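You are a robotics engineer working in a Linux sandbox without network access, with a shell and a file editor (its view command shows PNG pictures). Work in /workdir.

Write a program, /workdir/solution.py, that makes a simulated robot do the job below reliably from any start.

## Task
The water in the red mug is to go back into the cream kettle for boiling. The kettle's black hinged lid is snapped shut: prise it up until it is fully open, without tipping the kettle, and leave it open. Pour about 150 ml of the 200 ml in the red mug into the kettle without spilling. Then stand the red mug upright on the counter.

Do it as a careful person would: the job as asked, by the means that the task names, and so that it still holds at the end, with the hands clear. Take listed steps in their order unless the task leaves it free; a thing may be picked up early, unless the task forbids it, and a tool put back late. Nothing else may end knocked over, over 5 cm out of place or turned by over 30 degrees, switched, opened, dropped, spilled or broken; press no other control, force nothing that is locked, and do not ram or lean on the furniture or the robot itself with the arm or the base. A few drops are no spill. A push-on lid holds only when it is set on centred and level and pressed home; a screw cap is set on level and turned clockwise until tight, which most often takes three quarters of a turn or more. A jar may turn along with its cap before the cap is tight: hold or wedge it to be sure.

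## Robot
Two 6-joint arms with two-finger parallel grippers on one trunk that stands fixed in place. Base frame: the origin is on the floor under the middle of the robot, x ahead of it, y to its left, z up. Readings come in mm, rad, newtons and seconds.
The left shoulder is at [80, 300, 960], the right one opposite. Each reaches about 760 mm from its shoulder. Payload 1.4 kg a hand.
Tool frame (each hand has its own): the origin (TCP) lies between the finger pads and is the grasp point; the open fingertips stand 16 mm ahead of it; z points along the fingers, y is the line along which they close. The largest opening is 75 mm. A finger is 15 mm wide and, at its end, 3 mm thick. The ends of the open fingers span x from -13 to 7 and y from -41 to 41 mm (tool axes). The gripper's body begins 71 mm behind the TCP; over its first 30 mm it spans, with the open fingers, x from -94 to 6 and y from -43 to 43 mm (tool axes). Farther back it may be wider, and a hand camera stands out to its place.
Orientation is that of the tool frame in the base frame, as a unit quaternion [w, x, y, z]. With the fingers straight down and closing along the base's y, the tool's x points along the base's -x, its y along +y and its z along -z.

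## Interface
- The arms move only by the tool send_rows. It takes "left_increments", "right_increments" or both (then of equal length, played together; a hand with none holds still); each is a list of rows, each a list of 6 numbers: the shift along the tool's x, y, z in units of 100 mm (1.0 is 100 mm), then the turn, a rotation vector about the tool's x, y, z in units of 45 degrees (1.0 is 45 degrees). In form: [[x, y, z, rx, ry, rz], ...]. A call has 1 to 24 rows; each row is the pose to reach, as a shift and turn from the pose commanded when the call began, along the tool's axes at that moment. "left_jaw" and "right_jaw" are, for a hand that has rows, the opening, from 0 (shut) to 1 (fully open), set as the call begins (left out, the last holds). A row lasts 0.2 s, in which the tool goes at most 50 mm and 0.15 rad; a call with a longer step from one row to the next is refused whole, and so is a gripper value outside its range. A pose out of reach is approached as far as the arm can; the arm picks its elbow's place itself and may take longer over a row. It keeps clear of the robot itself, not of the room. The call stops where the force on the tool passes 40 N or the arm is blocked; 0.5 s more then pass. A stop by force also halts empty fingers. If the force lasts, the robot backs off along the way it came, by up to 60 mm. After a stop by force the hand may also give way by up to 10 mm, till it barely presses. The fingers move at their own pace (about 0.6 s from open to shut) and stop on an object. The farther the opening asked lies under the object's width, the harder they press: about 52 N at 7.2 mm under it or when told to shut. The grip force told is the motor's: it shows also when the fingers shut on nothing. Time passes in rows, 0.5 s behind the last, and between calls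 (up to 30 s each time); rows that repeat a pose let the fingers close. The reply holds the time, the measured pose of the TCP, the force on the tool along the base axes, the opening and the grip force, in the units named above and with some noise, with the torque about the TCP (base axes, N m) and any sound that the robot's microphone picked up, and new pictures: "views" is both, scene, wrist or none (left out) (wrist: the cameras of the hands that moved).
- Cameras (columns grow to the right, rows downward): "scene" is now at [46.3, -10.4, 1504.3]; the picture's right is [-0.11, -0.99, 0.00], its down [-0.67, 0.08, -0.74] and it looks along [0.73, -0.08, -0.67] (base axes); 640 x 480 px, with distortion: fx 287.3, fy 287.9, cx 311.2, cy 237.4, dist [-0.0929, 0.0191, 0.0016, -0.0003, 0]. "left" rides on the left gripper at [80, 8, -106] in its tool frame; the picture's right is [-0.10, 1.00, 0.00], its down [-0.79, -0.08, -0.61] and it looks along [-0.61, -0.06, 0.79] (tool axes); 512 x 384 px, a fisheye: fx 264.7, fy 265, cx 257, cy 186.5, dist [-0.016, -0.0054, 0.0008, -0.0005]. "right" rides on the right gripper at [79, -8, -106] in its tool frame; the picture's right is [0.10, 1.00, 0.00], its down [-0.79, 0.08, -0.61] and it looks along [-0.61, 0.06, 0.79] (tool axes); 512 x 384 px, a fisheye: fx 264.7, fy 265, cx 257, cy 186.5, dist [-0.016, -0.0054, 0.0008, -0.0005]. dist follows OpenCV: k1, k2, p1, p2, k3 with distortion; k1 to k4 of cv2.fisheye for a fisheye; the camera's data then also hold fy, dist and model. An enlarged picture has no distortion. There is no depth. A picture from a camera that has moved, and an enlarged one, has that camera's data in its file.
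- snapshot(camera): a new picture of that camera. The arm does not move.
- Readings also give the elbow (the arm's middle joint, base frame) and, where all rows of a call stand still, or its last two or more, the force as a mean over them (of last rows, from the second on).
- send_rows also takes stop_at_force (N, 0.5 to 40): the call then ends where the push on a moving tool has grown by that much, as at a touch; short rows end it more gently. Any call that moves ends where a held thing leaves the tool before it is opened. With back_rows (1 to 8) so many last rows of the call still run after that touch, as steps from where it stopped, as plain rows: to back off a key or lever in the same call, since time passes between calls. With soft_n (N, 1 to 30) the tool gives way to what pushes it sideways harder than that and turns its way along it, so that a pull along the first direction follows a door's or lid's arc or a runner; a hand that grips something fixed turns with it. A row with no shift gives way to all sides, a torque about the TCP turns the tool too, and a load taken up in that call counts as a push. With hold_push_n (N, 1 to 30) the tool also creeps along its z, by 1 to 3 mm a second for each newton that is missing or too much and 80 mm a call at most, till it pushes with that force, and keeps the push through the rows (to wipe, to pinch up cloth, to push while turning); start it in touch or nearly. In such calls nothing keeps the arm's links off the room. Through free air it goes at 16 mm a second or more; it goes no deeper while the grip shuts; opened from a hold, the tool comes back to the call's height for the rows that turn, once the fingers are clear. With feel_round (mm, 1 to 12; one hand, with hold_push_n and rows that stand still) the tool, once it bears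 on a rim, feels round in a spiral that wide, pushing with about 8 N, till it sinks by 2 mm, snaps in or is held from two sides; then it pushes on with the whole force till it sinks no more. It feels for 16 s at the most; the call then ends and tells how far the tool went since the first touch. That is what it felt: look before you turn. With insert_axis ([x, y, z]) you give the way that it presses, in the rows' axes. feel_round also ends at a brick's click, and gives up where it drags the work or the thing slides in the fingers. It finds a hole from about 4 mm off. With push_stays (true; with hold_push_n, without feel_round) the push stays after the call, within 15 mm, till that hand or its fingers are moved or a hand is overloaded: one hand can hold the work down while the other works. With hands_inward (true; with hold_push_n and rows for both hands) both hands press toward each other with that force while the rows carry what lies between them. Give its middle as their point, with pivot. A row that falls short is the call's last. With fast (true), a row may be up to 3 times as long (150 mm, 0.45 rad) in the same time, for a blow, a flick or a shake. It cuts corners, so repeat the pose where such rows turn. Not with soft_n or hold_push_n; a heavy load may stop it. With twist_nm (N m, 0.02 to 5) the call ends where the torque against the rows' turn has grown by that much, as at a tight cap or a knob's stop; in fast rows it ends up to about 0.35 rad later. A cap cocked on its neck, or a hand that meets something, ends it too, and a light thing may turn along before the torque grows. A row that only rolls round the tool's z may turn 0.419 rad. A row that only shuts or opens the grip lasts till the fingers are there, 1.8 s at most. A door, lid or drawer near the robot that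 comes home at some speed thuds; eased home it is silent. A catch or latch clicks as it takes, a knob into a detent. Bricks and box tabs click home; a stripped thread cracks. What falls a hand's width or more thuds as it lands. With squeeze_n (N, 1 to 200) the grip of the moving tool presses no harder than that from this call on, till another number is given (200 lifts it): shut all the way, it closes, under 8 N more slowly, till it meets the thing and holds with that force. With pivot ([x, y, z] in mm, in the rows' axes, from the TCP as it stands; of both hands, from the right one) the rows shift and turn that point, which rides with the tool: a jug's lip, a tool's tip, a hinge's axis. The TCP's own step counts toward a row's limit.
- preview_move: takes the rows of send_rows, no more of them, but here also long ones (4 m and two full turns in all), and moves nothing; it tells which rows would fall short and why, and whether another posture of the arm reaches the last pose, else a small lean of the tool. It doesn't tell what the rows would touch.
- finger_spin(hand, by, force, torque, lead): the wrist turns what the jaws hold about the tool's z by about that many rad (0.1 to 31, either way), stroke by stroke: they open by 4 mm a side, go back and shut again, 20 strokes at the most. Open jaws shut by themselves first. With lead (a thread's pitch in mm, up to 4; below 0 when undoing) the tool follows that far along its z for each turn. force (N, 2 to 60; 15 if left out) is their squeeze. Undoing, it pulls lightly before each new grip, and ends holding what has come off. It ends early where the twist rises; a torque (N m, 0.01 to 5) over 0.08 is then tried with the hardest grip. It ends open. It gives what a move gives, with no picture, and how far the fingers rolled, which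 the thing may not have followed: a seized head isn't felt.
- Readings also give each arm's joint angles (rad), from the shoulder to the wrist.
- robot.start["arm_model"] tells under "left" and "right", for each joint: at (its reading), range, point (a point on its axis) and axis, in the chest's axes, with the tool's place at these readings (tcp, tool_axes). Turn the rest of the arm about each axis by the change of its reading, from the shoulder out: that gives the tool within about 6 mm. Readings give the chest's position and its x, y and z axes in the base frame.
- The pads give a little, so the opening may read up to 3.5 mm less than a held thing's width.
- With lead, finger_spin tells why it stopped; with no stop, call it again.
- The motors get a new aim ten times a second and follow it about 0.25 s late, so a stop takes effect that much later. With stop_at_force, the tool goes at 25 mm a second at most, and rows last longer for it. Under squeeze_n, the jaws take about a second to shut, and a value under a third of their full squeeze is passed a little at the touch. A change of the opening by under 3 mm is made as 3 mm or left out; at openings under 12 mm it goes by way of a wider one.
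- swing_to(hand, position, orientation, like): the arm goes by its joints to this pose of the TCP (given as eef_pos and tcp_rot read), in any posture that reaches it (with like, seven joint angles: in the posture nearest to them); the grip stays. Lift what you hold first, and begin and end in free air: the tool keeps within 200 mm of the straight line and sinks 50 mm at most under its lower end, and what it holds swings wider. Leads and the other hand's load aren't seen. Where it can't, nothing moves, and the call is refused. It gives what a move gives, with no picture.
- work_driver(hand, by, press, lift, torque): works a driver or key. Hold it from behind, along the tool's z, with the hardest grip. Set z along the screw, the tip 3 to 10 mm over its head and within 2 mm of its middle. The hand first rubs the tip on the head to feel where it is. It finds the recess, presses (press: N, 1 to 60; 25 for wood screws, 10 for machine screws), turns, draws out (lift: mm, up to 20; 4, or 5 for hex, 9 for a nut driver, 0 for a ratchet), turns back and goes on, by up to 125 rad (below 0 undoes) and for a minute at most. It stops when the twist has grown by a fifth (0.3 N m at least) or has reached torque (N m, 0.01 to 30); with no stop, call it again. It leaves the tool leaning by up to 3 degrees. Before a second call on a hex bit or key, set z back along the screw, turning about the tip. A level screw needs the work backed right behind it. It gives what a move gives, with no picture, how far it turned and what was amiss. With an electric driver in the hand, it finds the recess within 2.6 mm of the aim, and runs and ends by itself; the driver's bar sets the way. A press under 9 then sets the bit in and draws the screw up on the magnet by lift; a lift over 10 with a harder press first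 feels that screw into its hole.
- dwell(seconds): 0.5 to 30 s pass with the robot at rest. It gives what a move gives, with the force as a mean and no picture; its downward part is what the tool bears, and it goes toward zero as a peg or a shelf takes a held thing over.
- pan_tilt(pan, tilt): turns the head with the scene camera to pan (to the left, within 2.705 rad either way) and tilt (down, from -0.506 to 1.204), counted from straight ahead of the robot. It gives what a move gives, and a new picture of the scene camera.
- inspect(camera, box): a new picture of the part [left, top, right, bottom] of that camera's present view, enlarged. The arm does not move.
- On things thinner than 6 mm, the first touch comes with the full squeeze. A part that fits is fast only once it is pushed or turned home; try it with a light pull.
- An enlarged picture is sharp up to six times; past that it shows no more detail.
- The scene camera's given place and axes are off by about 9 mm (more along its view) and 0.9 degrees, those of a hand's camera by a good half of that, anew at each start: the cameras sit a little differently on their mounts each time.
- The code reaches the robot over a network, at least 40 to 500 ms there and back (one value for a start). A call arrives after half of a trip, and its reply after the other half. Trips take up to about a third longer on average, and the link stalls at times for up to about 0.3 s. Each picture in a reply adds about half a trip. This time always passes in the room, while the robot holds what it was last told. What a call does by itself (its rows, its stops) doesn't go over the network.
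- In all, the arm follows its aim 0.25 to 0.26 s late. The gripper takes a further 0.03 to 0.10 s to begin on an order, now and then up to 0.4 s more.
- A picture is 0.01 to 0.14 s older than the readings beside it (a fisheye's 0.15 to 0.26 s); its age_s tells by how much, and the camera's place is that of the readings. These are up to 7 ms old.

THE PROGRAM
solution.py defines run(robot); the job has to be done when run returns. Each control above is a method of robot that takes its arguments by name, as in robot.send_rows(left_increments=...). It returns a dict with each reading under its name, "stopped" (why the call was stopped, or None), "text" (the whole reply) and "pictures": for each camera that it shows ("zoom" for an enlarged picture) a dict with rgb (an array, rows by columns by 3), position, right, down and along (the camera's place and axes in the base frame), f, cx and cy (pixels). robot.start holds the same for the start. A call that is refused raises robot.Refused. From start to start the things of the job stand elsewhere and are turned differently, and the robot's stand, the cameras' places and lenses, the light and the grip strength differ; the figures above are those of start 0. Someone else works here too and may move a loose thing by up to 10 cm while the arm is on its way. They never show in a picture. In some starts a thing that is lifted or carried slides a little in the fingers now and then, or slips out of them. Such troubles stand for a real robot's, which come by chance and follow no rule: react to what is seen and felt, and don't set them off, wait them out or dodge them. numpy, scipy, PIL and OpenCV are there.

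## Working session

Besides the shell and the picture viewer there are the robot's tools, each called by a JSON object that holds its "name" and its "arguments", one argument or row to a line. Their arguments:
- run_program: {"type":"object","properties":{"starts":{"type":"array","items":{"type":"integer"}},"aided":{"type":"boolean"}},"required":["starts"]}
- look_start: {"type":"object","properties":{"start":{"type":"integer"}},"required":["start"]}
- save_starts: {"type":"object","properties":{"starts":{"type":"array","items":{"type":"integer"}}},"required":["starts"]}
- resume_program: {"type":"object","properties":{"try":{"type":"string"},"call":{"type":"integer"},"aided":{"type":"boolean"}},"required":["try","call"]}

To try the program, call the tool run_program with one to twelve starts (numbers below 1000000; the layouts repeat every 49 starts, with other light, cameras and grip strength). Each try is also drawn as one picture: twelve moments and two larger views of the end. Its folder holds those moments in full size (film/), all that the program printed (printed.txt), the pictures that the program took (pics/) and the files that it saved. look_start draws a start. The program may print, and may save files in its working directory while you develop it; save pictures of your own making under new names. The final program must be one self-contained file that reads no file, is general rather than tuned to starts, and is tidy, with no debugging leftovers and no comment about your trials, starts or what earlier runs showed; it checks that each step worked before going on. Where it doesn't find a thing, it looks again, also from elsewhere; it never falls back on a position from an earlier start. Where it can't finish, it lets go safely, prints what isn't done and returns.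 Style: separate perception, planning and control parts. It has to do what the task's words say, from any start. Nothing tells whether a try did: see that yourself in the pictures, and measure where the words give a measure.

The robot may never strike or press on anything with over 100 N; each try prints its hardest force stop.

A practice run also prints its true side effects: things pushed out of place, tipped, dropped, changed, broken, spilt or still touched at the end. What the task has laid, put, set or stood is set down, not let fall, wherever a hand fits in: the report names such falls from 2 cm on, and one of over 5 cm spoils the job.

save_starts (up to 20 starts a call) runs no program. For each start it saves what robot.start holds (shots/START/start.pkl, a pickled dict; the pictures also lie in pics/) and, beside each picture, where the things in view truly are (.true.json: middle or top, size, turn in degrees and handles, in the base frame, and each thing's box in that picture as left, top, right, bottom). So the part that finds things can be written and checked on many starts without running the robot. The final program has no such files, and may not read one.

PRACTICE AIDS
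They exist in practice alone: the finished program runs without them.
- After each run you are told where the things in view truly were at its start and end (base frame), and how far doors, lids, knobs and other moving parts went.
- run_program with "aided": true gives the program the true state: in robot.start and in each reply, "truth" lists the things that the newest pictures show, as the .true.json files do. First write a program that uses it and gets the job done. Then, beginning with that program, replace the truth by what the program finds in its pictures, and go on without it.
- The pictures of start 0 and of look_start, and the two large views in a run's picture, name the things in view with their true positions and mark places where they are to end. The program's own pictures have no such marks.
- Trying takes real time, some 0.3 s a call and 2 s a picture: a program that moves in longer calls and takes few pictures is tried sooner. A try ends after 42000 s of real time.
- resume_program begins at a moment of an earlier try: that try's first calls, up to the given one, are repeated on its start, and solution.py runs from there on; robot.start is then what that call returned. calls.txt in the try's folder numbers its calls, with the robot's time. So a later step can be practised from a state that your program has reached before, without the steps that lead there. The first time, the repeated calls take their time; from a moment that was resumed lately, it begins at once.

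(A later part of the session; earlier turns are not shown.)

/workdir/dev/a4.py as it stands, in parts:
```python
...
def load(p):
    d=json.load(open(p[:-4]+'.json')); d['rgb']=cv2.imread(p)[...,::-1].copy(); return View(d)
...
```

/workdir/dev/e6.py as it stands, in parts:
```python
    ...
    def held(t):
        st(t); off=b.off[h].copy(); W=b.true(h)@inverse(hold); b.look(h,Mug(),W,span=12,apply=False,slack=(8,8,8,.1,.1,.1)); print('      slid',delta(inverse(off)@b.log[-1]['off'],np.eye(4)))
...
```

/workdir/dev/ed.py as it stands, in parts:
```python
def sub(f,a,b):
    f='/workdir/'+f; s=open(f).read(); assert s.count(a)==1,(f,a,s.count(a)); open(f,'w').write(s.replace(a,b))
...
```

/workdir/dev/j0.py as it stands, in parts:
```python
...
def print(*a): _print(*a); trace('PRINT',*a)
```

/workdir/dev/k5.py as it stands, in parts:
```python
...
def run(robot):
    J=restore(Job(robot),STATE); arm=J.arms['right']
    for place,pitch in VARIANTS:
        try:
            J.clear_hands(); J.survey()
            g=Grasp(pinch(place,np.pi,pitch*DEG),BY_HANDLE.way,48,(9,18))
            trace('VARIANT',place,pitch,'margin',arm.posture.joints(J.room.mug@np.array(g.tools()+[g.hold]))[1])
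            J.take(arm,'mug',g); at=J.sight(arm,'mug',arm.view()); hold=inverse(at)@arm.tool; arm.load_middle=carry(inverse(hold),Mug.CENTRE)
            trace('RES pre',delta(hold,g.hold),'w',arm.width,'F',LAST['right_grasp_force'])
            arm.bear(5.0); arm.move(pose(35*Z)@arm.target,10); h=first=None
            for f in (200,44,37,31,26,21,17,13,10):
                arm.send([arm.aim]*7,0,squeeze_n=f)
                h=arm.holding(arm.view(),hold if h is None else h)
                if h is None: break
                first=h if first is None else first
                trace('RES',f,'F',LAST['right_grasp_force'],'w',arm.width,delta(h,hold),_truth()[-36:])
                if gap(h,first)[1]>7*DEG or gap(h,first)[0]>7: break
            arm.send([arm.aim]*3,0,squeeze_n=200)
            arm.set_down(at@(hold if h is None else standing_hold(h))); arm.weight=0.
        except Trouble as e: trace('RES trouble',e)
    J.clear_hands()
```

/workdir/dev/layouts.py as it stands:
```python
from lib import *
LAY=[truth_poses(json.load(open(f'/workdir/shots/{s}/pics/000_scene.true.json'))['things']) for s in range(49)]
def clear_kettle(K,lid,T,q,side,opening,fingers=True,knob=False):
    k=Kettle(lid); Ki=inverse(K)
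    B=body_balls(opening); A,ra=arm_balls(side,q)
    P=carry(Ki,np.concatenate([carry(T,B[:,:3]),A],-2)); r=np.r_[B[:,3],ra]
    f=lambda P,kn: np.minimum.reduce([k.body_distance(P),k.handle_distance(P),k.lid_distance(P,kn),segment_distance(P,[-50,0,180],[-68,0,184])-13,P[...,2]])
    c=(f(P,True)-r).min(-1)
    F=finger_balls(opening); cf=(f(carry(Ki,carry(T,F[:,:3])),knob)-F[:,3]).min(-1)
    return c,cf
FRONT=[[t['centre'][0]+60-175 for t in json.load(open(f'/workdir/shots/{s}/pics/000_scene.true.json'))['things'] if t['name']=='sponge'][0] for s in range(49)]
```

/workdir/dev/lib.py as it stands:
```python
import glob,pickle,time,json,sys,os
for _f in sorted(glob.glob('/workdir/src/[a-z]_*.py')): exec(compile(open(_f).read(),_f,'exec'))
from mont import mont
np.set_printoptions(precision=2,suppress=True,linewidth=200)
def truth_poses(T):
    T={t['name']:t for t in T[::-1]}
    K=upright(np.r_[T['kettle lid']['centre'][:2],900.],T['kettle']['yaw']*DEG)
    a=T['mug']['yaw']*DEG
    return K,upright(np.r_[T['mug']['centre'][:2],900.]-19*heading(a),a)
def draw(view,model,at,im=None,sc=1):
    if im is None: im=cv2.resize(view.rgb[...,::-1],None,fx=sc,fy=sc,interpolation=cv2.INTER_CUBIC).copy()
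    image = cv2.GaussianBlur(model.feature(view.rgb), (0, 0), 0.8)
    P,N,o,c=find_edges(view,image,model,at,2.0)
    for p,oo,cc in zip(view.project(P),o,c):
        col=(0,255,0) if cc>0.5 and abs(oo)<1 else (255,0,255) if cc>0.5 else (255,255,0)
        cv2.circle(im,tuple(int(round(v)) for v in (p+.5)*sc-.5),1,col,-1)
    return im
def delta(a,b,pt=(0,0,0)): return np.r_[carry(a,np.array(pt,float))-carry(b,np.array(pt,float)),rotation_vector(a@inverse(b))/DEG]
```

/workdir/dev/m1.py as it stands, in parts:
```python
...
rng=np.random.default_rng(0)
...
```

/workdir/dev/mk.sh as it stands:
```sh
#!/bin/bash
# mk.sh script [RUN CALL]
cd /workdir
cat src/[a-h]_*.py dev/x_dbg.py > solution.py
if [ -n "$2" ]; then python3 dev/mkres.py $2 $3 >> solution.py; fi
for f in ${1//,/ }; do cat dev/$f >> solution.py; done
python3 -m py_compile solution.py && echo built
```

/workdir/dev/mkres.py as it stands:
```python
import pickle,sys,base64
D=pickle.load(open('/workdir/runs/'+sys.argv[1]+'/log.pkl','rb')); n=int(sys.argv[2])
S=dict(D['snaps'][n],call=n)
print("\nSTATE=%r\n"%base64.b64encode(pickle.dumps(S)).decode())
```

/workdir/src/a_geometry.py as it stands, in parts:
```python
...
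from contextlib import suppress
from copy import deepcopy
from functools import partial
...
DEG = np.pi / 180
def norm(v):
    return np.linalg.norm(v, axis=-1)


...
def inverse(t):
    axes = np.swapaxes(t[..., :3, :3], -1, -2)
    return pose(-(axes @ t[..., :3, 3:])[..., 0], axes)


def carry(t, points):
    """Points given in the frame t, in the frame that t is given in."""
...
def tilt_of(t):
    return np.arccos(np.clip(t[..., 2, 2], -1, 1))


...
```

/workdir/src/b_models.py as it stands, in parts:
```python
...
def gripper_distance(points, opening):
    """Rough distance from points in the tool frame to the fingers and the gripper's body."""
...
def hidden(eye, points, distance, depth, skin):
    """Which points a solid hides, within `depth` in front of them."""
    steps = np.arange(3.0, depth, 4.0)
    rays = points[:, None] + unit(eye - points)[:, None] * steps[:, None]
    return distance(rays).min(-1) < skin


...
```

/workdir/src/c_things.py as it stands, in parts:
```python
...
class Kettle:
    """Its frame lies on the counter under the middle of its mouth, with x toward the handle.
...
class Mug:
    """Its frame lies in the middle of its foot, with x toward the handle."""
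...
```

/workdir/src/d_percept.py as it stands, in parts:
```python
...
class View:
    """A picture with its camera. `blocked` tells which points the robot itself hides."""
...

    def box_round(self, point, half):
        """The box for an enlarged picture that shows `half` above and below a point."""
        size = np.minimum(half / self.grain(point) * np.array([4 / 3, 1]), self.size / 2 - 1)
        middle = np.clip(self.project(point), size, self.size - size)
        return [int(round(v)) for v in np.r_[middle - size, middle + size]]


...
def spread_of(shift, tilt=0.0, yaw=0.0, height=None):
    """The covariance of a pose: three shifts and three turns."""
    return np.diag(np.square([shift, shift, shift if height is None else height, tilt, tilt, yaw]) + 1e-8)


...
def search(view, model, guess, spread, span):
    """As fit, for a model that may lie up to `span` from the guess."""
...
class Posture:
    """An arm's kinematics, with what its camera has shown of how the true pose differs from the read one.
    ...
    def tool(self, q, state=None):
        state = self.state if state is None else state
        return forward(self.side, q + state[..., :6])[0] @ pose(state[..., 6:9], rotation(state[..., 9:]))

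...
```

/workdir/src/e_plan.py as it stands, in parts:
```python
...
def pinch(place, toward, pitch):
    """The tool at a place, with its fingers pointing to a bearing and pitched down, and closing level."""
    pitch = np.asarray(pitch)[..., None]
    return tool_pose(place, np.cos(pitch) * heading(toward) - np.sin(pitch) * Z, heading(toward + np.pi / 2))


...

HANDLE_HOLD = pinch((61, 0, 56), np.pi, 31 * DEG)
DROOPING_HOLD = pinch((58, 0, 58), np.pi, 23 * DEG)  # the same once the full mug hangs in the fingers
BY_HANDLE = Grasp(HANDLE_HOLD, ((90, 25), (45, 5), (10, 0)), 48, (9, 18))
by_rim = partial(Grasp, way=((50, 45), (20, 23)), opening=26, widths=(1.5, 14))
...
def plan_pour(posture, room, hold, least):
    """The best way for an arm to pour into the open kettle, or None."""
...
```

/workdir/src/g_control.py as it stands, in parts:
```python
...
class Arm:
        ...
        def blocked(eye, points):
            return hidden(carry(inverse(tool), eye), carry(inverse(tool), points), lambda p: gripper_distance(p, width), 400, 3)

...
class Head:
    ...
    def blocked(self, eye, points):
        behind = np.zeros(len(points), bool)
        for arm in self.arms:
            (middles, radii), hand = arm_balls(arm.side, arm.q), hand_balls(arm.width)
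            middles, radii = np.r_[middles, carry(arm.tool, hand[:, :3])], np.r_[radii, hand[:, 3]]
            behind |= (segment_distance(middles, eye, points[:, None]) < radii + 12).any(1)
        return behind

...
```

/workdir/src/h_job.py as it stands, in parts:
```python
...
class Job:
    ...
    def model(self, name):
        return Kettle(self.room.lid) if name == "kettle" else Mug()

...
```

```bash
cd /workdir && cat src/g_control.py; cat dev/j0.py dev/j1.py dev/ed.py dev/su.sh dev/mall.sh
```

```text
# ======================================================================================
# Control
# ======================================================================================

class Arm:
    """One arm with its gripper and camera. Its poses are true ones, as far as they are known."""
    FRICTION = np.array([0.14, 0.5, 0.42, 0.33, 0.3, 0.26]) * DEG  # how far it keeps each joint behind
    TRIM_LIMIT = np.array([2, 2, 2, 6, 6, 6]) * DEG
    HEAVY, RAISE = 4.0, np.array([0, -0.4, -0.4, -0.7, 0, 0]) * DEG  # a load in N; joint turns that lift it a little

    def __init__(self, robot, side):
        self.robot, self.side, self.posture = robot, side, Posture(side)
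        self.mount = None
        self.weight, self.load_middle = 0.0, np.zeros(3)  # the load, and its middle in the tool frame
        self.trim, self.sense = np.zeros(6), np.zeros(6)  # for each joint: a learnt offset, and the way it last turned
        self.opening = FULL_OPENING  # what the jaws open to when they let go
        self.way_out = []  # poses in the tool frame that lead away from what the hand is at
        self.take_readings(robot.start)
        self.command = self.aim = self.q

    def take_readings(self, reply):
        w, x, y, z = reply[self.side + "_tcp_rot"]
        self.read = pose(reply[self.side + "_eef_pos"], Rotation.from_quat([x, y, z, w]).as_matrix())
        self.q = solve_joints(self.side, self.read)[0]
        self.width, self.joint_readings = reply[self.side + "_width"], reply[self.side + "_joint angles"]

    @property
    def tool(self):
        return self.posture.tool(self.q)

    @property
    def target(self):
        return self.posture.tool(self.aim)

    def lead(self, aims, weights):
        """How far the soft joints have to be commanded beyond the angles that they are to take one after another."""
        leads = self.trim - sag(self.side, aims, weights, self.load_middle)
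        for lead, step in zip(leads, np.diff(aims, axis=0, prepend=[self.aim])):
            self.sense = np.clip(self.sense + step / (0.08 * DEG), -1, 1)
            lead += self.sense * self.FRICTION
        return leads

    def send(self, aims, opening=None, weights=None, **options):
        """Plays joint angles, one set a row; with `weights` the load changes from row to row."""
        aims, weights = np.atleast_2d(aims), [self.weight] if weights is None else weights
        commands, self.weight = np.clip(aims + self.lead(aims, weights), COMMAND_LOW, COMMAND_HIGH), weights[-1]
        if opening is not None:
            options[self.side + "_jaw"] = opening / FULL_OPENING
        before = self.tool
        while True:
            tools = forward(self.side, np.r_[[self.command], commands])[0]
            shifts, turns = gap(tools[:-1], tools[1:])
            long = np.flatnonzero((shifts > 48) | (turns > 0.145))
            if not len(long):
                break
            commands = np.insert(commands, long, (np.r_[[self.command], commands][long] + commands[long]) / 2, axis=0)
        for part in np.array_split(commands, (len(commands) + 23) // 24):
            steps = inverse(forward(self.side, self.command)[0]) @ forward(self.side, part)[0]
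            rows = np.c_[place_of(steps) / 100, rotation_vector(steps) / (45 * DEG)]
            reply = self.robot.send_rows(**{self.side + "_increments": rows.tolist()}, **options)
            self.take_readings(reply)
            self.command = part[-1]
            if reply["stopped"]:
                self.stay()
                raise Trouble(f"the {self.side} arm was stopped: {reply['stopped']}")
        self.aim = aims[-1]
        way = sum(part / length for part, length in zip(gap(before, self.tool), (100, 0.5)))
        self.posture.loosen(3 * np.sqrt(way), 0.5 * DEG * np.sqrt(way))
        return reply

    def stay(self):
        """Commands the arm anew to where it is. A stop leaves its command unknown, and its load unbalanced."""
        self.trim, self.sense = np.zeros(6), np.zeros(6)
        self.command = self.aim = self.q
        command = np.clip(self.q - sag(self.side, self.q, self.weight, self.load_middle), COMMAND_LOW, COMMAND_HIGH)
        tool = forward(self.side, command)[0]
        x, y, z, w = Rotation.from_matrix(tool[:3, :3]).as_quat().tolist()
        with suppress(self.robot.Refused):
            self.take_readings(self.robot.swing_to(hand=self.side, position=place_of(tool).tolist(),
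                                                   orientation=[w, x, y, z], like=list(self.joint_readings)))
            self.command = command

    def play(self, path, pace, **options):
        """Goes along a dense path of joint angles at `pace` mm a row, starting and ending softly.

        A heavy load arrives from above, so that friction helps to bear it.
        """
        path = np.r_[[self.aim], path]
        tools = forward(self.side, path)[0]
        shifts, turns = gap(tools[:-1], tools[1:])
        run = np.r_[0, np.cumsum(np.maximum(shifts, 320 * turns) + 1e-6)]
        count = int(run[-1] / pace) + 2
        speeds = np.minimum(np.minimum(np.arange(count) + 1, count - np.arange(count)), 2)
        at = np.cumsum(speeds) / speeds.sum() * run[-1]
        aims = np.stack([np.interp(at, run, column) for column in path.T], -1)
        if self.weight > self.HEAVY:
            aims = np.r_[aims, aims[[-1, -1]]] + np.outer(np.r_[at / run[-1], 0.5, 0], self.RAISE)
        return self.send(aims, **options)

    def follow(self, tools, pace=20, **options):
        """Goes straight from pose to pose."""
        return self.play(self.posture.joints(straight_path(np.r_[[self.target], tools]))[0], pace, **options)

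    def move(self, tool, pace=20, **options):
        return self.follow([tool], pace, **options)

    def travel(self, room, q, opening=FULL_OPENING):
        """Takes the empty hand round what is in the room to some joint angles."""
        self.trim, self.opening = np.zeros(6), opening
        self.play(route_empty(self.posture, room, self.aim, np.clip(q, COMMAND_LOW, COMMAND_HIGH), opening), 40, opening=opening)

    def settle(self, tool, within=2.0, tries=4):
        """Goes to a pose close by, and makes up for what the joints stay behind. Gives the distance left."""
        self.move(tool, 10)
        for _ in range(tries):
            shift, turn = gap(self.tool, tool)
            if shift < within and turn < within * 0.5 * DEG:
                break
            behind = self.aim - self.q
            turning = (behind * self.sense < 0) & (np.abs(behind) > 0.15 * DEG) & (self.weight <= self.HEAVY)
            self.sense = np.where(turning, np.sign(behind), self.sense)
            self.trim = np.clip(self.trim + np.where(turning, 0.25, 0.7) * behind, -self.TRIM_LIMIT, self.TRIM_LIMIT)
            self.play([self.aim], 10)
        return gap(self.tool, tool)[0]

    def bear(self, weight):
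        """Takes up or gives away a load bit by bit."""
        self.send([self.aim] * 6, weights=np.linspace(self.weight, weight, 7)[1:])

    def set_down(self, tool):
        """Lowers the load to a pose and presses it lightly until it sinks no more. Gives the height left."""
        self.settle(pose(25 * Z) @ tool, 3)
        self.move(tool, 5)
        self.trim = np.zeros(6)
        self.bear(0.0)
        for depth in (8, 16, 24, 32):
            before = self.tool[2, 3]
            self.move(pose(-depth * Z) @ tool, 5)
            if before - 3 < self.tool[2, 3] < tool[2, 3] + 4:
                break
        return self.tool[2, 3] - tool[2, 3]

    def relax(self):
        """Stops pushing on what the hand holds or touches."""
        self.trim = np.zeros(6)
        self.play([self.q], 10)

    def set_jaws(self, opening):
        self.opening = opening
        self.send([self.aim] * 6, opening)

    def grip(self, least, most):
        self.send([self.aim] * 6, 0)
        if not least < self.width < most:
            raise Trouble(f"the {self.side} hand shut to {self.width:.0f} mm")

    def withdraw(self):
        way, self.way_out = self.way_out, []
        if way:
            self.follow(self.target @ np.array(way), 15)

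    def view(self):
        """A picture of the hand's camera, whose place on the hand is checked against the fingers in it."""
        picture = self.send([self.aim] * 2, views="wrist")["pictures"][self.side]
        if self.mount is None or (self.mount.score < 0.9 and self.width > 40):
            mount = fit(View(picture, inverse(self.read)), Fingers(self.width), np.eye(4), spread_of(5, 0.01, 0.01),
                        (10, 6, 4, 2.5, 1.5, 1))
            if self.mount is None or mount.score > self.mount.score:
                self.mount = mount
        tool, width = self.tool, self.width

        def blocked(eye, points):
            return hidden(carry(inverse(tool), eye), carry(inverse(tool), points), lambda p: gripper_distance(p, width), 400, 3)

        return View(picture, tool @ inverse(self.mount.pose) @ inverse(self.read), blocked)

    def sight(self, view, model, expected, spread, least=0.45):
        """Finds a standing thing in the hand's view, and learns from it where the hand truly is.

        Gives the thing's pose, or None if it is not seen near the expected one.
        """
        middle = carry(expected, model.MIDDLE)
        spread = spread + self.posture.spread_at(self.q, middle)
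        sighting = search(view, model, expected, spread, np.clip(3 * np.sqrt(np.diag(spread)[:3].max()), 12, 60))
        if sighting.score < least:
            return None
        relative = inverse(self.tool) @ sighting.pose
        self.posture.learn(self.q, model, expected, spread, sighting)
        found = self.tool @ relative
        return upright(carry(found, model.MIDDLE) - model.MIDDLE, yaw_of(found))

    def holding(self, view, hold):
        """The tool's pose in the frame of the mug that it holds at about `hold`; None if the mug is not seen there."""
        if self.width < 6:
            return None
        sighting = find_held(view, self.tool @ inverse(hold), carry(self.tool, PADS))
        return inverse(sighting.pose) @ self.tool if sighting.score > 0.5 else None


class Head:
    """The head's camera."""

    def __init__(self, robot, arms):
        self.robot, self.arms, self.wide = robot, arms, None
        self.found = {}  # for each kind of thing, the pose at which it last appeared to this camera

    def turn(self, pan, tilt=0.85):
        self.wide = View(self.robot.pan_tilt(pan=pan, tilt=tilt)["pictures"]["scene"])

    def blocked(self, eye, points):
        behind = np.zeros(len(points), bool)
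        for arm in self.arms:
            (middles, radii), hand = arm_balls(arm.side, arm.q), hand_balls(arm.width)
            middles, radii = np.r_[middles, carry(arm.tool, hand[:, :3])], np.r_[radii, hand[:, 3]]
            behind |= (segment_distance(middles, eye, points[:, None]) < radii + 12).any(1)
        return behind

    def zoom(self, point, half):
        reply = self.robot.inspect(camera="scene", box=self.wide.box_round(point, half))
        return View(reply["pictures"]["zoom"], blocked=self.blocked)

    def find_front(self):
        return front_edge(self.wide)

    def find_kettle(self):
        """The kettle's pose and the angle of its lid, or None."""
        for place in spot_kettle(self.wide):
            view = self.zoom(place + 160 * Z, 200)
            sighting, lid = max(((find_standing(view, Kettle(lid), place), lid) for lid in (0.0, Lid.FULLY_OPEN)),
                                key=lambda found: found[0].support() + 8 * found[1])
            if sighting.score > 0.55:
                if lid > 0:
                    lid = lid_angle(view, sighting.pose, spread_of(5, 0.01, 0.03), lid - np.array([0, 12, 24, 40]) * DEG)
                self.found[Kettle] = sighting.pose
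                return stand_on_counter(Kettle, sighting.pose), lid
        return None

    def find_mug(self):
        """The red mug's pose and the ml in it (None if the water does not show), or None."""
        for place in spot_mug(self.wide):
            view = self.zoom(place + 50 * Z, 90)
            sighting = find_standing(view, Mug(), place)
            if sighting.score > 0.6:
                self.found[Mug] = sighting.pose
                return stand_on_counter(Mug, sighting.pose), water_volume(view, sighting.pose)
        return None

    def sees_moved(self, model):
        """Whether a thing has left the place where it was last found, as far as the arms let the head see it."""
        at = self.found[type(model)]
        sighting = fit(self.zoom(carry(at, model.MIDDLE), 200), model, at, spread_of(8, 1 * DEG, 0.05))
        return sighting.points > 60 and sighting.score < 0.35

    def read_water(self, mug):
        """The ml in a mug that a hand holds at about this pose, or None."""
        line = carry(mug, Mug.MIDDLE) - self.wide.eye
        self.turn(float(bearing(line)), float(np.arctan2(-line[2], norm(line[:2]))))
        view = self.zoom(carry(mug, Mug.MIDDLE), 100)
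        sighting = search(view, Mug(), mug, spread_of(25, 0.07, 0.1), 50)
        return water_volume(view, sighting.pose) if sighting.score > 0.5 else None


_wrap(Job,'survey',lambda s,r: f'K{_p(s.room.kettle)} lid {s.room.lid/DEG:.0f} M{_p(s.room.mug)} water {s.water:.0f}')
_wrap(Job,'slide',lambda s,r,n,p: f'{p.side} goal {_p(p.goal)} open {p.grasp.opening} pitch {np.arcsin(-p.grasp.hold[2,2])/DEG:.0f} left {delta(s.arms[p.side].tool,s.arms[p.side].target)}')
_wrap(Job,'open_lid',lambda s,r,p: f'{p.side} askew {p.askew()/DEG:.0f} face {p.face} steep {p.steep/DEG:.0f}')
_wrap(Job,'take',lambda s,r,a,*x: f'{a.side} width {a.width}')
_wrap(Job,'pour_mug'); _wrap(Job,'stand_mug'); _wrap(Job,'gauge_water',lambda s,r,a: f'{s.water:.1f} {s.gauged}'); _wrap(Head,'read_water',lambda s,r,m: r); _wrap(Arm,'set_down',lambda s,r,t: f'{r:.1f} {delta(s.tool,t)}')
_wrap(Job,'tip',lambda s,r,a,p,t0,t1: f'{a.side} {np.array(p)/[DEG,DEG,1,1]} {t0/DEG:.1f}->{t1/DEG:.1f}')
_wrap(Head,'sees_moved',lambda s,r,*a: r)
_h=Arm.holding
def holding(a,v,hold):
    h=_h(a,v,hold)
    if h is None: trace('   hold None w',a.width)
    else: trace('   hold',delta(h,HANDLE_HOLD),'w',a.width,'tilt',round(tilt_of(a.tool@inverse(h))/DEG,1),'lag',delta(a.tool,a.target),'true',TRUTH.get('mug',{}).get('tilt'))
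    return h
Arm.holding=holding
_fh=find_held
def find_held(view,mug,pads):
    r=_fh(view,mug,pads); trace('   held',round(r.score,2)); _keep('held',view,guess=mug,found=r.pose,model='Mug',score=r.score,pads=pads); return r
def lid_angle(view,kettle,spread,angles):
    f=[fit(view,Kettle(a),kettle,spread) for a in angles]; sup=np.array([x.support() for x in f]); i=sup.argmax()
    trace('   lid_angle',angles[i]/DEG,sup.round(),round(f[i].score,2),_truth()); _keep('lid',view,guess=kettle,found=f[i].pose,model='Kettle',lid=angles[i],score=f[i].score); return angles[i]
_lr=lid_rises
def lid_rises(view,kettle):
    lid_angle(view,kettle,spread_of(8,0.06,0.08),np.array([0,7,12,18,24])*DEG); return _lr(view,kettle)
_fs=find_standing
def find_standing(view,model,place):
    r=_fs(view,model,place); trace('   standing',type(model).__name__,round(getattr(model,'lid',0),1),round(r.score,2),round(r.support())); _keep('standing',view,guess=upright(place,0.),found=r.pose,model=type(model).__name__,lid=getattr(model,'lid',0),score=r.score); return r
_s2=Arm.send
def send2(s,aims,opening=None,weights=None,**k):
    if weights is not None and len(weights)>8:
        r=_s2(s,aims,opening,weights,views='wrist',**k); _keep('flow',View(r['pictures'][s.side])); J=JOB[0]
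        trace('   flow est tilt',round(tilt_of(s.tool@inverse(J.hold))/DEG,1),'lag',delta(s.tool,s.target),_truth()); return r
    return _s2(s,aims,opening,weights,**k)
Arm.send=send2
_print=print
def print(*a): _print(*a); trace('PRINT',*a)
run=guarded(run)
def sub(f,a,b):
    f='/workdir/'+f; s=open(f).read(); assert s.count(a)==1,(f,a,s.count(a)); open(f,'w').write(s.replace(a,b))
def between(f,a,b,new):
    f='/workdir/'+f; s=open(f).read(); assert s.count(a)==1,(f,a,s.count(a)); i=s.index(a); j=s.index(b,i) if b else len(s); open(f,'w').write(s[:i]+new+s[j:])
#!/bin/bash
# su.sh RUN... : key lines
for r in "$@"; do echo "== $r"; grep -h " < slide\| < open_lid\| < tip\|flow est\| < gauge_water\| < set_down\| ! \|PRINT\|TEXT\|sees_moved True\|^real\|Error\|hold None" /workdir/runs/$r/trace.txt | sed 's/  K\[/ K[/; s/\.0,/,/g; s/\.0\]/]/g; s/\(\.[0-9]\)[0-9]\{4,\}/\1/g' | cut -c1-${W:-190}; done
#!/bin/bash
cd /workdir; export OMP_NUM_THREADS=1 OPENBLAS_NUM_THREADS=1
dev/r m1 $(seq 0 2 48) > out/m1a.txt 2>&1 & dev/r m1 $(seq 1 2 48) > out/m1b.txt 2>&1; wait; cat out/m1a.txt out/m1b.txt | sort -n | cut -c1-330
```

```bash
cd /workdir && sed -i 's/^VARIANTS=.*/VARIANTS=[((59,0,48),33),((58,0,46),33),((59,0,50),33),((59,0,48),36)]/; s/for f in (200,44,37,31,26,21,17,13,10):/for f in (200,37,26,17):/' dev/k5.py && dev/mk.sh j0.py,k5.py 036_start99 29
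```

```text
built
```

{"name": "resume_program", "arguments": {
  "try": "036_start99",
  "call": 29,
  "aided": true
}}

```text
start 99: the program ran to its end; ended at 362 s after 158 calls; force stops 0; side effects: none; picture: runs/038_start99/film.png
truly, at the start (base frame, mm): kettle lid middle [446.0, 49.0, 1099.0], turned to -0.0 degrees (shut 0.0, open 82.0); mug middle [415.0, -198.0, 947.0], turned -146.0 degrees; kettle middle [435.0, 74.0, 998.0], turned 115.0 degrees; tea counter top [510.0, 0.0, 900.0], turned -90.0 degrees; kettle switch middle [511.0, 138.0, 922.0], turned to -0.0 degrees (shut 0.0, open 14.0); sponge middle [450.0, 530.0, 916.0]; mug middle [649.0, 50.0, 947.0], turned 136.0 degrees; mug middle [649.0, -270.0, 947.0], turned 38.0 degrees
truly, at the end (base frame, mm): kettle lid middle [424.0, 95.0, 1156.0], turned to 82.0 degrees (shut 0.0, open 82.0); mug middle [451.0, -184.0, 947.0], turned -147.0 degrees; kettle middle [434.0, 76.0, 998.0], turned 116.0 degrees; sponge middle [450.0, 530.0, 916.0]
truly, parts that move: kettle lid turns from 0 (shut) to 82 (open) degrees: -0 at the start, -0 to 82 on the way, 82 at the end; kettle switch turns from 0 (shut) to 14 (open) degrees: -0 at the start, -0 to -0 on the way, 0 at the end
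```

```bash
cd /workdir && grep -h "VARIANT\|RES" runs/038_start99/trace.txt | cut -c1-170
```

```text
VARIANT (59, 0, 48) 33 margin [40.  32.2 30.6 30.7]
RES pre [ 3.   0.8  0.3 -0.5 -0.9  1.3] w 12.2 F 58.1
RES 200 F 57.8 w 12.2 [ 0.2  0.1  1.7 -0.1 -1.2 -0.1] 0 M[417.0, -196.0, 983.0] y-147.0 t0
RES 37 F 35.3 w 12.4 [ 0.1  0.   1.9  0.1 -1.4 -0.3] 0 M[417.0, -196.0, 983.0] y-147.0 t1
RES 26 F 23.5 w 12.4 [ 0.2  0.4  1.8  0.1 -1.3 -0.2] 0 M[417.0, -196.0, 982.0] y-147.0 t1
RES 17 F 18.3 w 12.6 [ 0.2  0.6  1.7  0.2 -1.1 -0.3] 0 M[417.0, -196.0, 982.0] y-147.0 t1
VARIANT (58, 0, 46) 33 margin [42.  35.  33.8 34. ]
RES pre [ 5.1  1.2 -1.   0.1 -1.2  0.7] w 12.4 F 57.4
RES 200 F 58.1 w 12.4 [ 0.4  0.3  1.6 -0.2 -1.6 -0.1] 0 M[422.0, -193.0, 985.0] y-147.0 t0
RES 37 F 35.5 w 12.6 [-1.3 -0.4  6.1 -0.1 19.5 -0.4]  M[420.0, -196.0, 964.0] y-147.0 t26
VARIANT (59, 0, 50) 33 margin [46.4 40.4 39.8 40.1]
RES pre [ 4.5  0.6 -2.  -0.2 -1.2  1. ] w 12.4 F 58.0
RES 200 F 57.9 w 12.4 [ 0.1  0.5  1.7 -0.1 -1.9  0.1] 0 M[450.0, -185.0, 989.0] y-147.0 t0
RES 37 F 35.8 w 12.4 [ 0.3  0.7  2.2 -0.3 -2.3  0.2] 0 M[448.0, -185.0, 985.0] y-147.0 t1
RES 26 F 23.7 w 12.6 [ 0.4  0.7  2.3 -0.4 -2.4  0.3] 0 M[448.0, -185.0, 985.0] y-147.0 t1
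RES 17 F 18.0 w 12.6 [ 0.6  0.8  2.3 -0.4 -2.4  0.3] 0 M[448.0, -185.0, 985.0] y-147.0 t1
VARIANT (59, 0, 48) 36 margin [51.3 45.2 44.6 44.9]
RES pre [ 2.9  1.   1.  -0.1  0.5  0. ] w 12.2 F 57.6
RES 200 F 57.6 w 12.2 [-1.3 -0.3 -1.1  0.3  0.5 -0.2] 0 M[448.0, -186.0, 981.0] y-147.0 t0
RES 37 F 35.6 w 12.4 [-0.6 -0.1 -0.8  0.2  0.5 -0.1] 0 M[448.0, -186.0, 981.0] y-147.0 t0
RES 26 F 24.1 w 12.4 [-0.1  0.  -0.8  0.   0.5  0.1] 0 M[448.0, -186.0, 981.0] y-147.0 t0
RES 17 F 18.0 w 12.6 [-0.1  0.  -0.7  0.1  0.6  0.1] 0 M[448.0, -186.0, 981.0] y-147.0 t0
```

```bash
cd /workdir && cat dev/a9.py; cat dev/x_dbg.py | head -120; grep -n "droop\|DROOP" -r dev/m1.py src/
```

```text
from lib import *
def mkview(e):
    v=View.__new__(View); v.__dict__.update(e['view']); v.rgb=e['rgb']; v.blocked=None; return v
ims=[]
for run in sys.argv[1:]:
    L=pickle.load(open(f'runs/{run}/log.pkl','rb'))['looks']; held=None
    for e in L:
        if e.get('tag')=='held': held=e['clock']
        if e.get('model')=='Kettle' and 'tag' not in e and e['clock']==held:
            im=cv2.resize(draw(mkview(e),Kettle(e['lid']),e['found']),(440,330)); cv2.putText(im,f"{run[9:]} {e['clock']:.0f} {e['score']:.2f}",(4,16),0,.6,(0,255,255),2); ims.append(im)
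print(len(ims)); o=np.zeros((990,1320,3),np.uint8)
for i,m in enumerate(ims[:9]): o[i//3*330:i//3*330+330,i%3*440:i%3*440+440]=m
cv2.imwrite('out/v1.png',o)


import pickle,builtins,base64,traceback,time as _time
np.set_printoptions(precision=1,suppress=True,linewidth=220)
_LOG=open('trace.txt','w'); LOG=[]; TRUTH={}; LAST={}; CALLS=[]; SENT=[]; SNAPS={}; JOB=[]; BASE=[0]
def trace(*a): builtins.print(*a,file=_LOG,flush=True)
def delta(a,b,pt=(0,0,0)): return np.r_[carry(a,np.array(pt,float))-carry(b,np.array(pt,float)),rotation_vector(a@inverse(b))/DEG]
def ncall(): return BASE[0]+len(CALLS)
def _take(rep):
    if 'clock' in rep and 'left_width' in rep: LAST.update(rep)
    for t in rep.get('truth',[])[::-1]:
        if t['name']=='mug' and t['centre'][0]>600 and t['yaw'] in (38,136) and t['tilt']==0 and t['centre'][0]%5==0: continue
        TRUTH[t['name']]=t
    extra=[l for l in rep.get('text','').split('\n') if not l.startswith(('left_','right_','clock','chest','head','left joints','right joints','stops so far')) and 'picture' not in l and 'stops so far' not in l]
    if extra and 'left_width' in rep: trace('   TEXT',rep.get('clock'),[e[:220] for e in extra])
    return rep
class Spy:
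    def __init__(s,r): s._r=r; s.start=_take(r.start); s.Refused=r.Refused
    def __getattr__(s,n):
        f=getattr(s._r,n)
        def g(**k):
            t=_time.time(); r=f(**k); CALLS.append((n,r.get('clock'),_time.time()-t,len(r.get('pictures') or ()))); return _take(r)
        return g
def trueK(): t=TRUTH['kettle']; return upright(np.r_[t['centre'][:2],900.]-28.5*heading(t['yaw']*DEG),t['yaw']*DEG)
def trueM(): a=TRUTH['mug']['yaw']*DEG; return upright(np.r_[TRUTH['mug']['centre'][:2],900.]-19*heading(a),a)
def _keep(tag,view,**k): LOG.append(dict(tag=tag,rgb=view.rgb,view={k:v for k,v in view.__dict__.items() if k not in('rgb','blocked')},truth=dict(TRUTH),clock=LAST.get('clock'),**k))
_search=search
def search(view,model,guess,spread,span):
    r=_search(view,model,guess,spread,span)
    trace('   look',type(model).__name__,round(r.score,2),'span',round(span),'off',delta(r.pose,guess,model.MIDDLE))
    LOG.append(dict(rgb=view.rgb,view={k:v for k,v in view.__dict__.items() if k not in('rgb','blocked')},model=type(model).__name__,lid=getattr(model,'lid',0),guess=guess,found=r.pose,score=r.score,truth=dict(TRUTH),clock=LAST.get('clock')))
    return r
def _plain(v): return ('__nt__',type(v).__name__,[_plain(x) for x in v]) if hasattr(v,'_fields') else ('__po__',v.side,v.__dict__) if isinstance(v,Posture) else v
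def _mkpo(v): p=Posture(v[1]); p.__dict__.update(v[2]); return p
def _unplain(v): return _mkpo(v) if isinstance(v,tuple) and len(v)==3 and isinstance(v[0],str) and v[0]=='__po__' else globals()[v[1]](*[_unplain(x) for x in v[2]]) if isinstance(v,tuple) and len(v)==3 and isinstance(v[0],str) and v[0]=='__nt__' else v
def snap(job):
    return deepcopy(dict(job={k:_plain(v) for k,v in job.__dict__.items() if k not in('arms','postures','head','setbacks')},found={k.__name__:v for k,v in job.head.found.items()},
        arms={s:dict({k:_plain(v) for k,v in a.__dict__.items() if k not in('robot','posture')},_posture=a.posture.__dict__) for s,a in job.arms.items()}))
def restore(job,b64):
    S=pickle.loads(base64.b64decode(b64)); BASE[0]=S['call']
    for k,v in S['job'].items(): setattr(job,k,_unplain(v))
    job.head.found={globals()[k]:v for k,v in S.get('found',{}).items()}
    for s,d in S['arms'].items():
        job.arms[s].posture.__dict__.update(d.pop('_posture'))
        for k,v in d.items():
            if k not in('q','read','width'): setattr(job.arms[s],k,_unplain(v))
    return job
_init=Job.__init__
def _ji(s,r): _init(s,r); JOB[:]=[s]
Job.__init__=_ji
_send=Arm.send
def send(s,*a,**k):
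    try: r=_send(s,*a,**k)
    finally:
        if JOB: SNAPS[ncall()]=snap(JOB[0])
    SENT.append(dict(side=s.side,q=s.q,cmd=s.command,aim=s.aim,F=r[s.side+'_force'],M=r[s.side+'_moment'],load=(s.weight,s.load_middle),raw=r[s.side+'_joint angles'],state=s.posture.state,call=ncall(),clock=r['clock'],width=s.width)); return r
Arm.send=send
def save(): pickle.dump(dict(looks=LOG,sent=SENT,snaps=SNAPS,calls=CALLS),open('log.pkl','wb'))
def _truth():
    out=''
    if 'kettle' in TRUTH and 'kettle lid' in TRUTH: k=TRUTH['kettle']; out+=f" K{place_of(trueK())[:2].round()} y{k['yaw']} t{k['tilt']} lid {TRUTH['kettle lid']['now']}"
    if 'mug' in TRUTH: m=TRUTH['mug']; out+=f" M{m['centre']} y{m['yaw']} t{m['tilt']}"
    return out
def _now(): return f"{LAST.get('clock',0):.0f}s #{ncall()}"
def _wrap(cls,name,show=None):
    f=getattr(cls,name)
    def g(self,*a,**k):
        trace(f"{_now()} > {name}",*[x for x in a if isinstance(x,(str,float))])
        try: r=f(self,*a,**k)
        except Exception as e: trace(f"{_now()} ! {name} {e!r}",_truth()); raise
        trace(f"{_now()} < {name}",show(self,r,*a) if show else '',_truth()); return r
    setattr(cls,name,g)
_p=lambda T: f'{place_of(T)[:2].round()} {yaw_of(T)/DEG:.0f}'
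def guarded(f):
    def run(robot):
        t=_time.time()
        try: f(Spy(robot))
        except Exception: trace(traceback.format_exc()); raise
        finally: trace('real',round(_time.time()-t),'calls',len(CALLS),'in calls',round(sum(c[2] for c in CALLS))); save()
    return run
dev/m1.py:32:Arm.holding=lambda s,v,h: pose((-2.5,0,2.5))@HANDLE_HOLD@pose(axes=rotation(-W.droop*DEG*Y))
dev/m1.py:71:    rng=np.random.default_rng(st+100*seed); W.K,W.M=LAY[st]; W.lid=0.; W.front=FRONT[st]; W.log=[]; W.bias=rng.normal(size=2)*9; W.droop=rng.uniform(6,14); t=time.time(); r=Mock(st); W.job=Job(r)
src/e_plan.py:233:DROOPING_HOLD = pinch((58, 0, 58), np.pi, 23 * DEG)  # the same once the full mug hangs in the fingers
src/e_plan.py:400:    return [side for side, posture in postures.items() if plan_pour(posture, room, DROOPING_HOLD, least)]
src/d_percept.py:242:        guesses = [pose(-slide * mug[:3, 2]) @ turn_about(pads, -droop * DEG * mug[:3, 1]) @ mug
src/d_percept.py:243:                   for slide in range(0, 31, 5) for droop in range(-12, 33, 4)]
```

```bash
cd /workdir/dev && python3 - <<'E'
from ed import *
sub('src/e_plan.py','''HANDLE_HOLD = pinch((61, 0, 56), np.pi, 31 * DEG)
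DROOPING_HOLD = pinch((58, 0, 58), np.pi, 23 * DEG)  # the same once the full mug hangs in the fingers
''','''HANDLE_HOLD = pinch((59, 0, 49), np.pi, 33 * DEG)
''')
sub('src/e_plan.py','plan_pour(posture, room, DROOPING_HOLD, least)','plan_pour(posture, room, HANDLE_HOLD, least)')
sub('src/d_percept.py','for slide in range(0, 31, 5)','for slide in range(0, 41, 5)')
sub('src/d_percept.py','''    def box_round(self, point, half):''','''    def past(self, model, at):
        """The same view, in which a thing at a pose hides what lies behind it."""
        view, undo = copy(self), inverse(at)
        view.blocked = lambda eye, points: (self.blocked(eye, points)
                                            | hidden(carry(undo, eye), carry(undo, points), model.distance, 400, 3))
        return view

    def box_round(self, point, half):''')
sub('src/a_geometry.py','from copy import deepcopy','from copy import copy, deepcopy')
sub('dev/m1.py','W.droop=rng.uniform(6,14)','W.droop=rng.uniform(-2,7)')
E
cat > a10.py <<'E'
from lib import *
def mkview(e,tool,w):
    v=View.__new__(View); v.__dict__.update(e['view']); v.rgb=e['rgb']
    v.blocked=lambda eye,points: hidden(carry(inverse(tool),eye),carry(inverse(tool),points),lambda p: gripper_distance(p,w),400,3); return v
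for run in sys.argv[1:]:
    D=pickle.load(open(f'runs/{run}/log.pkl','rb')); held=None; out=[]
    for e in D['looks']:
        if e.get('tag')=='held': held=e
        if e.get('model')=='Kettle' and 'tag' not in e and held and e['clock']==held['clock']:
            s=[s for s in D['sent'] if s['clock']==e['clock']][-1]; tool=Posture(s['side']).tool(s['q'],s['state'])
            v=mkview(e,tool,s['width']); sp=spread_of(12,.04,.05)
            a=search(v,Kettle(e['lid']),e['guess'],sp,36); b=search(v.past(Mug(),held['found']),Kettle(e['lid']),e['guess'],sp,36)
            out.append(f"t{tilt_of(held['found'])/DEG:.0f} {e['score']:.2f}/{a.score:.2f}({a.points})>{b.score:.2f}({b.points}) d{norm(carry(b.pose,Kettle.MIDDLE)-carry(e['found'],Kettle.MIDDLE)):.0f}")
    print(run[4:],' | '.join(out))
E
cd /workdir; dev/r a10 $(cd runs; ls -d 035* 036*)
```

```text
Traceback (most recent call last):
  File "/workdir/dev/a10.py", line 6, in <module>
    D=pickle.load(open(f'runs/{run}/log.pkl','rb')); held=None; out=[]
EOFError: Ran out of input
```

```bash
cd /workdir; ls -la runs/035*/log.pkl runs/036*/log.pkl | awk '{print $5,$9}'; dev/r a10 $(cd runs; for d in 035* 036*; do [ -s $d/log.pkl ] && echo $d; done) 2>&1 | tail -22; df -h /workdir | tail -1
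```

```text
21078160 runs/035_start102/log.pkl
22000831 runs/035_start104/log.pkl
20482742 runs/035_start110/log.pkl
26875965 runs/035_start122/log.pkl
81464052 runs/035_start123/log.pkl
19560658 runs/035_start125/log.pkl
27141912 runs/035_start127/log.pkl
25619276 runs/035_start138/log.pkl
29731637 runs/036_start100/log.pkl
19571661 runs/036_start101/log.pkl
19591470 runs/036_start103/log.pkl
34995860 runs/036_start106/log.pkl
18989811 runs/036_start107/log.pkl
18984562 runs/036_start108/log.pkl
25310634 runs/036_start109/log.pkl
25359839 runs/036_start111/log.pkl
38214101 runs/036_start112/log.pkl
40175533 runs/036_start113/log.pkl
25919677 runs/036_start123/log.pkl
16428297 runs/036_start99/log.pkl
Traceback (most recent call last):
  File "/workdir/dev/a10.py", line 6, in <module>
    D=pickle.load(open(f'runs/{run}/log.pkl','rb')); held=None; out=[]
EOFError: Ran out of input
/dev/vda        252G  4.5G   77G   6% /
```

```bash
cd /workdir; sed -i "s/^    D=pickle.load(open(f'runs\/{run}\/log.pkl','rb')); held=None; out=\[\]/    try: D=pickle.load(open(f'runs\/{run}\/log.pkl','rb')); held=None; out=[]\n    except EOFError: print(run,'bad'); continue/" dev/a10.py; dev/r a10 $(cd runs; ls -d 035* 036*) 2>&1 | tail -22 | cut -c1-260
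```

```text
035_start102 bad
035_start104 bad
035_start110 bad
035_start122 bad
035_start123 bad
035_start125 bad
035_start127 bad
035_start138 bad
start100 t2 0.75/0.70(59)>0.70(59) d2 | t24 0.80/0.76(138)>0.76(138) d2 | t38 0.80/0.81(126)>0.81(126) d0
start101 t1 0.86/0.86(108)>0.86(108) d0 | t25 0.73/0.75(204)>0.75(204) d0 | t38 0.69/0.68(202)>0.68(202) d0
start103 t0 0.82/0.81(70)>0.81(70) d0 | t25 0.66/0.66(133)>0.66(133) d0 | t38 0.70/0.69(127)>0.69(127) d0
start106 t5 0.74/0.75(44)>0.75(44) d12 | t24 0.73/0.75(146)>0.75(146) d1 | t37 0.65/0.65(157)>0.65(157) d0
start107 t1 0.83/0.80(70)>0.80(70) d1 | t24 0.77/0.75(123)>0.75(123) d0 | t38 0.74/0.75(121)>0.75(121) d0
start108 t1 0.81/0.81(97)>0.81(97) d0 | t25 0.68/0.63(151)>0.63(151) d0 | t38 0.64/0.63(155)>0.64(151) d0
start109 t1 0.58/0.66(43)>0.66(43) d11 | t23 0.72/0.73(156)>0.73(156) d0 | t38 0.76/0.77(151)>0.77(151) d1
start111 t0 0.96/0.96(46)>0.96(46) d1 | t25 0.92/0.92(44)>0.92(44) d0 | t38 0.88/0.87(54)>0.87(54) d0
start112 t10 0.53/0.68(75)>0.68(75) d13 | t23 0.50/0.50(68)>0.55(59) d2 | t37 0.43/0.43(68)>0.55(51) d1 | t1 0.62/0.61(54)>0.61(54) d2 | t23 0.87/0.87(61)>0.87(61) d0 | t38 0.70/0.70(129)>0.70(129) d0
start113 t1 0.00/0.00(0)>0.00(0) d0 | t2 0.75/0.74(29)>0.74(29) d4 | t26 0.82/0.83(32)>0.83(32) d2 | t38 0.81/0.85(45)>0.85(45) d8
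start123 t1 0.76/0.78(79)>0.78(79) d1 | t25 0.73/0.74(128)>0.74(128) d0 | t38 0.75/0.75(124)>0.75(124) d0
start99 t1 0.81/0.81(107)>0.81(107) d0 | t25 0.79/0.79(172)>0.79(172) d0 | t38 0.79/0.79(189)>0.79(189) d0
```

```bash
cd /workdir; for r in runs/036*; do echo -n "${r:14} "; grep -h "< tip" $r/trace.txt | cut -c1-110 | sed 's/.*< tip//'; done
```

```text
100  left [30. 90. 10.  0.] 38.0->73.9  K[558. 173.] y61.0 t0 lid 82.0 M[537.0, 95.0, 1164.0] y-177
101  left [350. 105.  10.  12.] 38.0->73.7  K[466. 151.] y89.0 t0 lid 81.9 M[430.0, 76.0, 1183.0] y1
103  left [330. -90.  10.   0.] 38.0->74.6  K[401. 172.] y-89.0 t0 lid 82.0 M[418.0, 250.0, 1164.0] 
106  left [ 0. 90. 10. 12.] 38.0->74.4  K[556. 220.] y62.0 t0 lid 82.0 M[498.0, 168.0, 1177.0] y152
107  right [30. 90. 10.  0.] 38.0->73.7  K[548. -29.] y78.0 t0 lid 82.0 M[548.0, -109.0, 1165.0] y-1
108  left [ 330. -105.   10.    0.] 38.0->73.7  K[522. 142.] y-57.0 t0 lid 81.9 M[498.0, 221.0, 1174
109  left [350.  90.  16.   0.] 38.0->73.9  K[561. 187.] y61.0 t0 lid 81.8 M[489.0, 141.0, 1164.0] 
111  right [40. 60. 16.  0.] 38.0->73.9  K[581.  92.] y75.0 t0 lid 81.9 M[585.0, 21.0, 1151.0] y-17
112  right [50. 75. 16.  0.] 38.0->74.4  K[577.  90.] y54.0 t0 lid 82.0 M[567.0, 8.0, 1160.0] y-176
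113  right [330. -60.  10.   0.] 38.0->73.7  K[540. 143.] y8.0 t0 lid 82.0 M[475.0, 144.0, 1154.0] 
123  left [330. -90.  10.   0.] 38.0->74.1  K[595. 164.] y-83.0 t0 lid 82.0 M[602.0, 244.0, 1167.0]
99  right [  0. 105.  10.  12.] 38.0->74.4  K[446.  50.] y116.0 t0 lid 82.0 M[459.0, -30.0, 1180.0]
```

```bash
cd /workdir; cat dev/a7.py | head -20; dev/r a7 036 2>&1 | cut -c1-200
```

```text
from lib import *
def mkview(e):
    v=View.__new__(View); v.__dict__.update(e['view']); v.rgb=e['rgb']; v.blocked=None; return v
for f in sorted(glob.glob('runs/'+sys.argv[1]+'*/log.pkl')):
    try: L=pickle.load(open(f,'rb'))['looks']
    except Exception: continue
    w=[water_volume(mkview(e),e['found']) for e in L if e.get('tag')=='standing' and e['model']=='Mug']
    if w: print(f.split('/')[1][:3]+f.split('/')[1][9:],[x and round(x) for x in w],end=' ')
036100 [200, 200, 200, 200, 199, 62, 62] 036101 [201, 201, 200, 54] 036103 [198, 198, 198, 49] 036106 [199, 199, 199, 199, 184, 183, 48, 48] 036107 [201, 201, 202, None] 036108 [201, 201, 200, 55] 036
```

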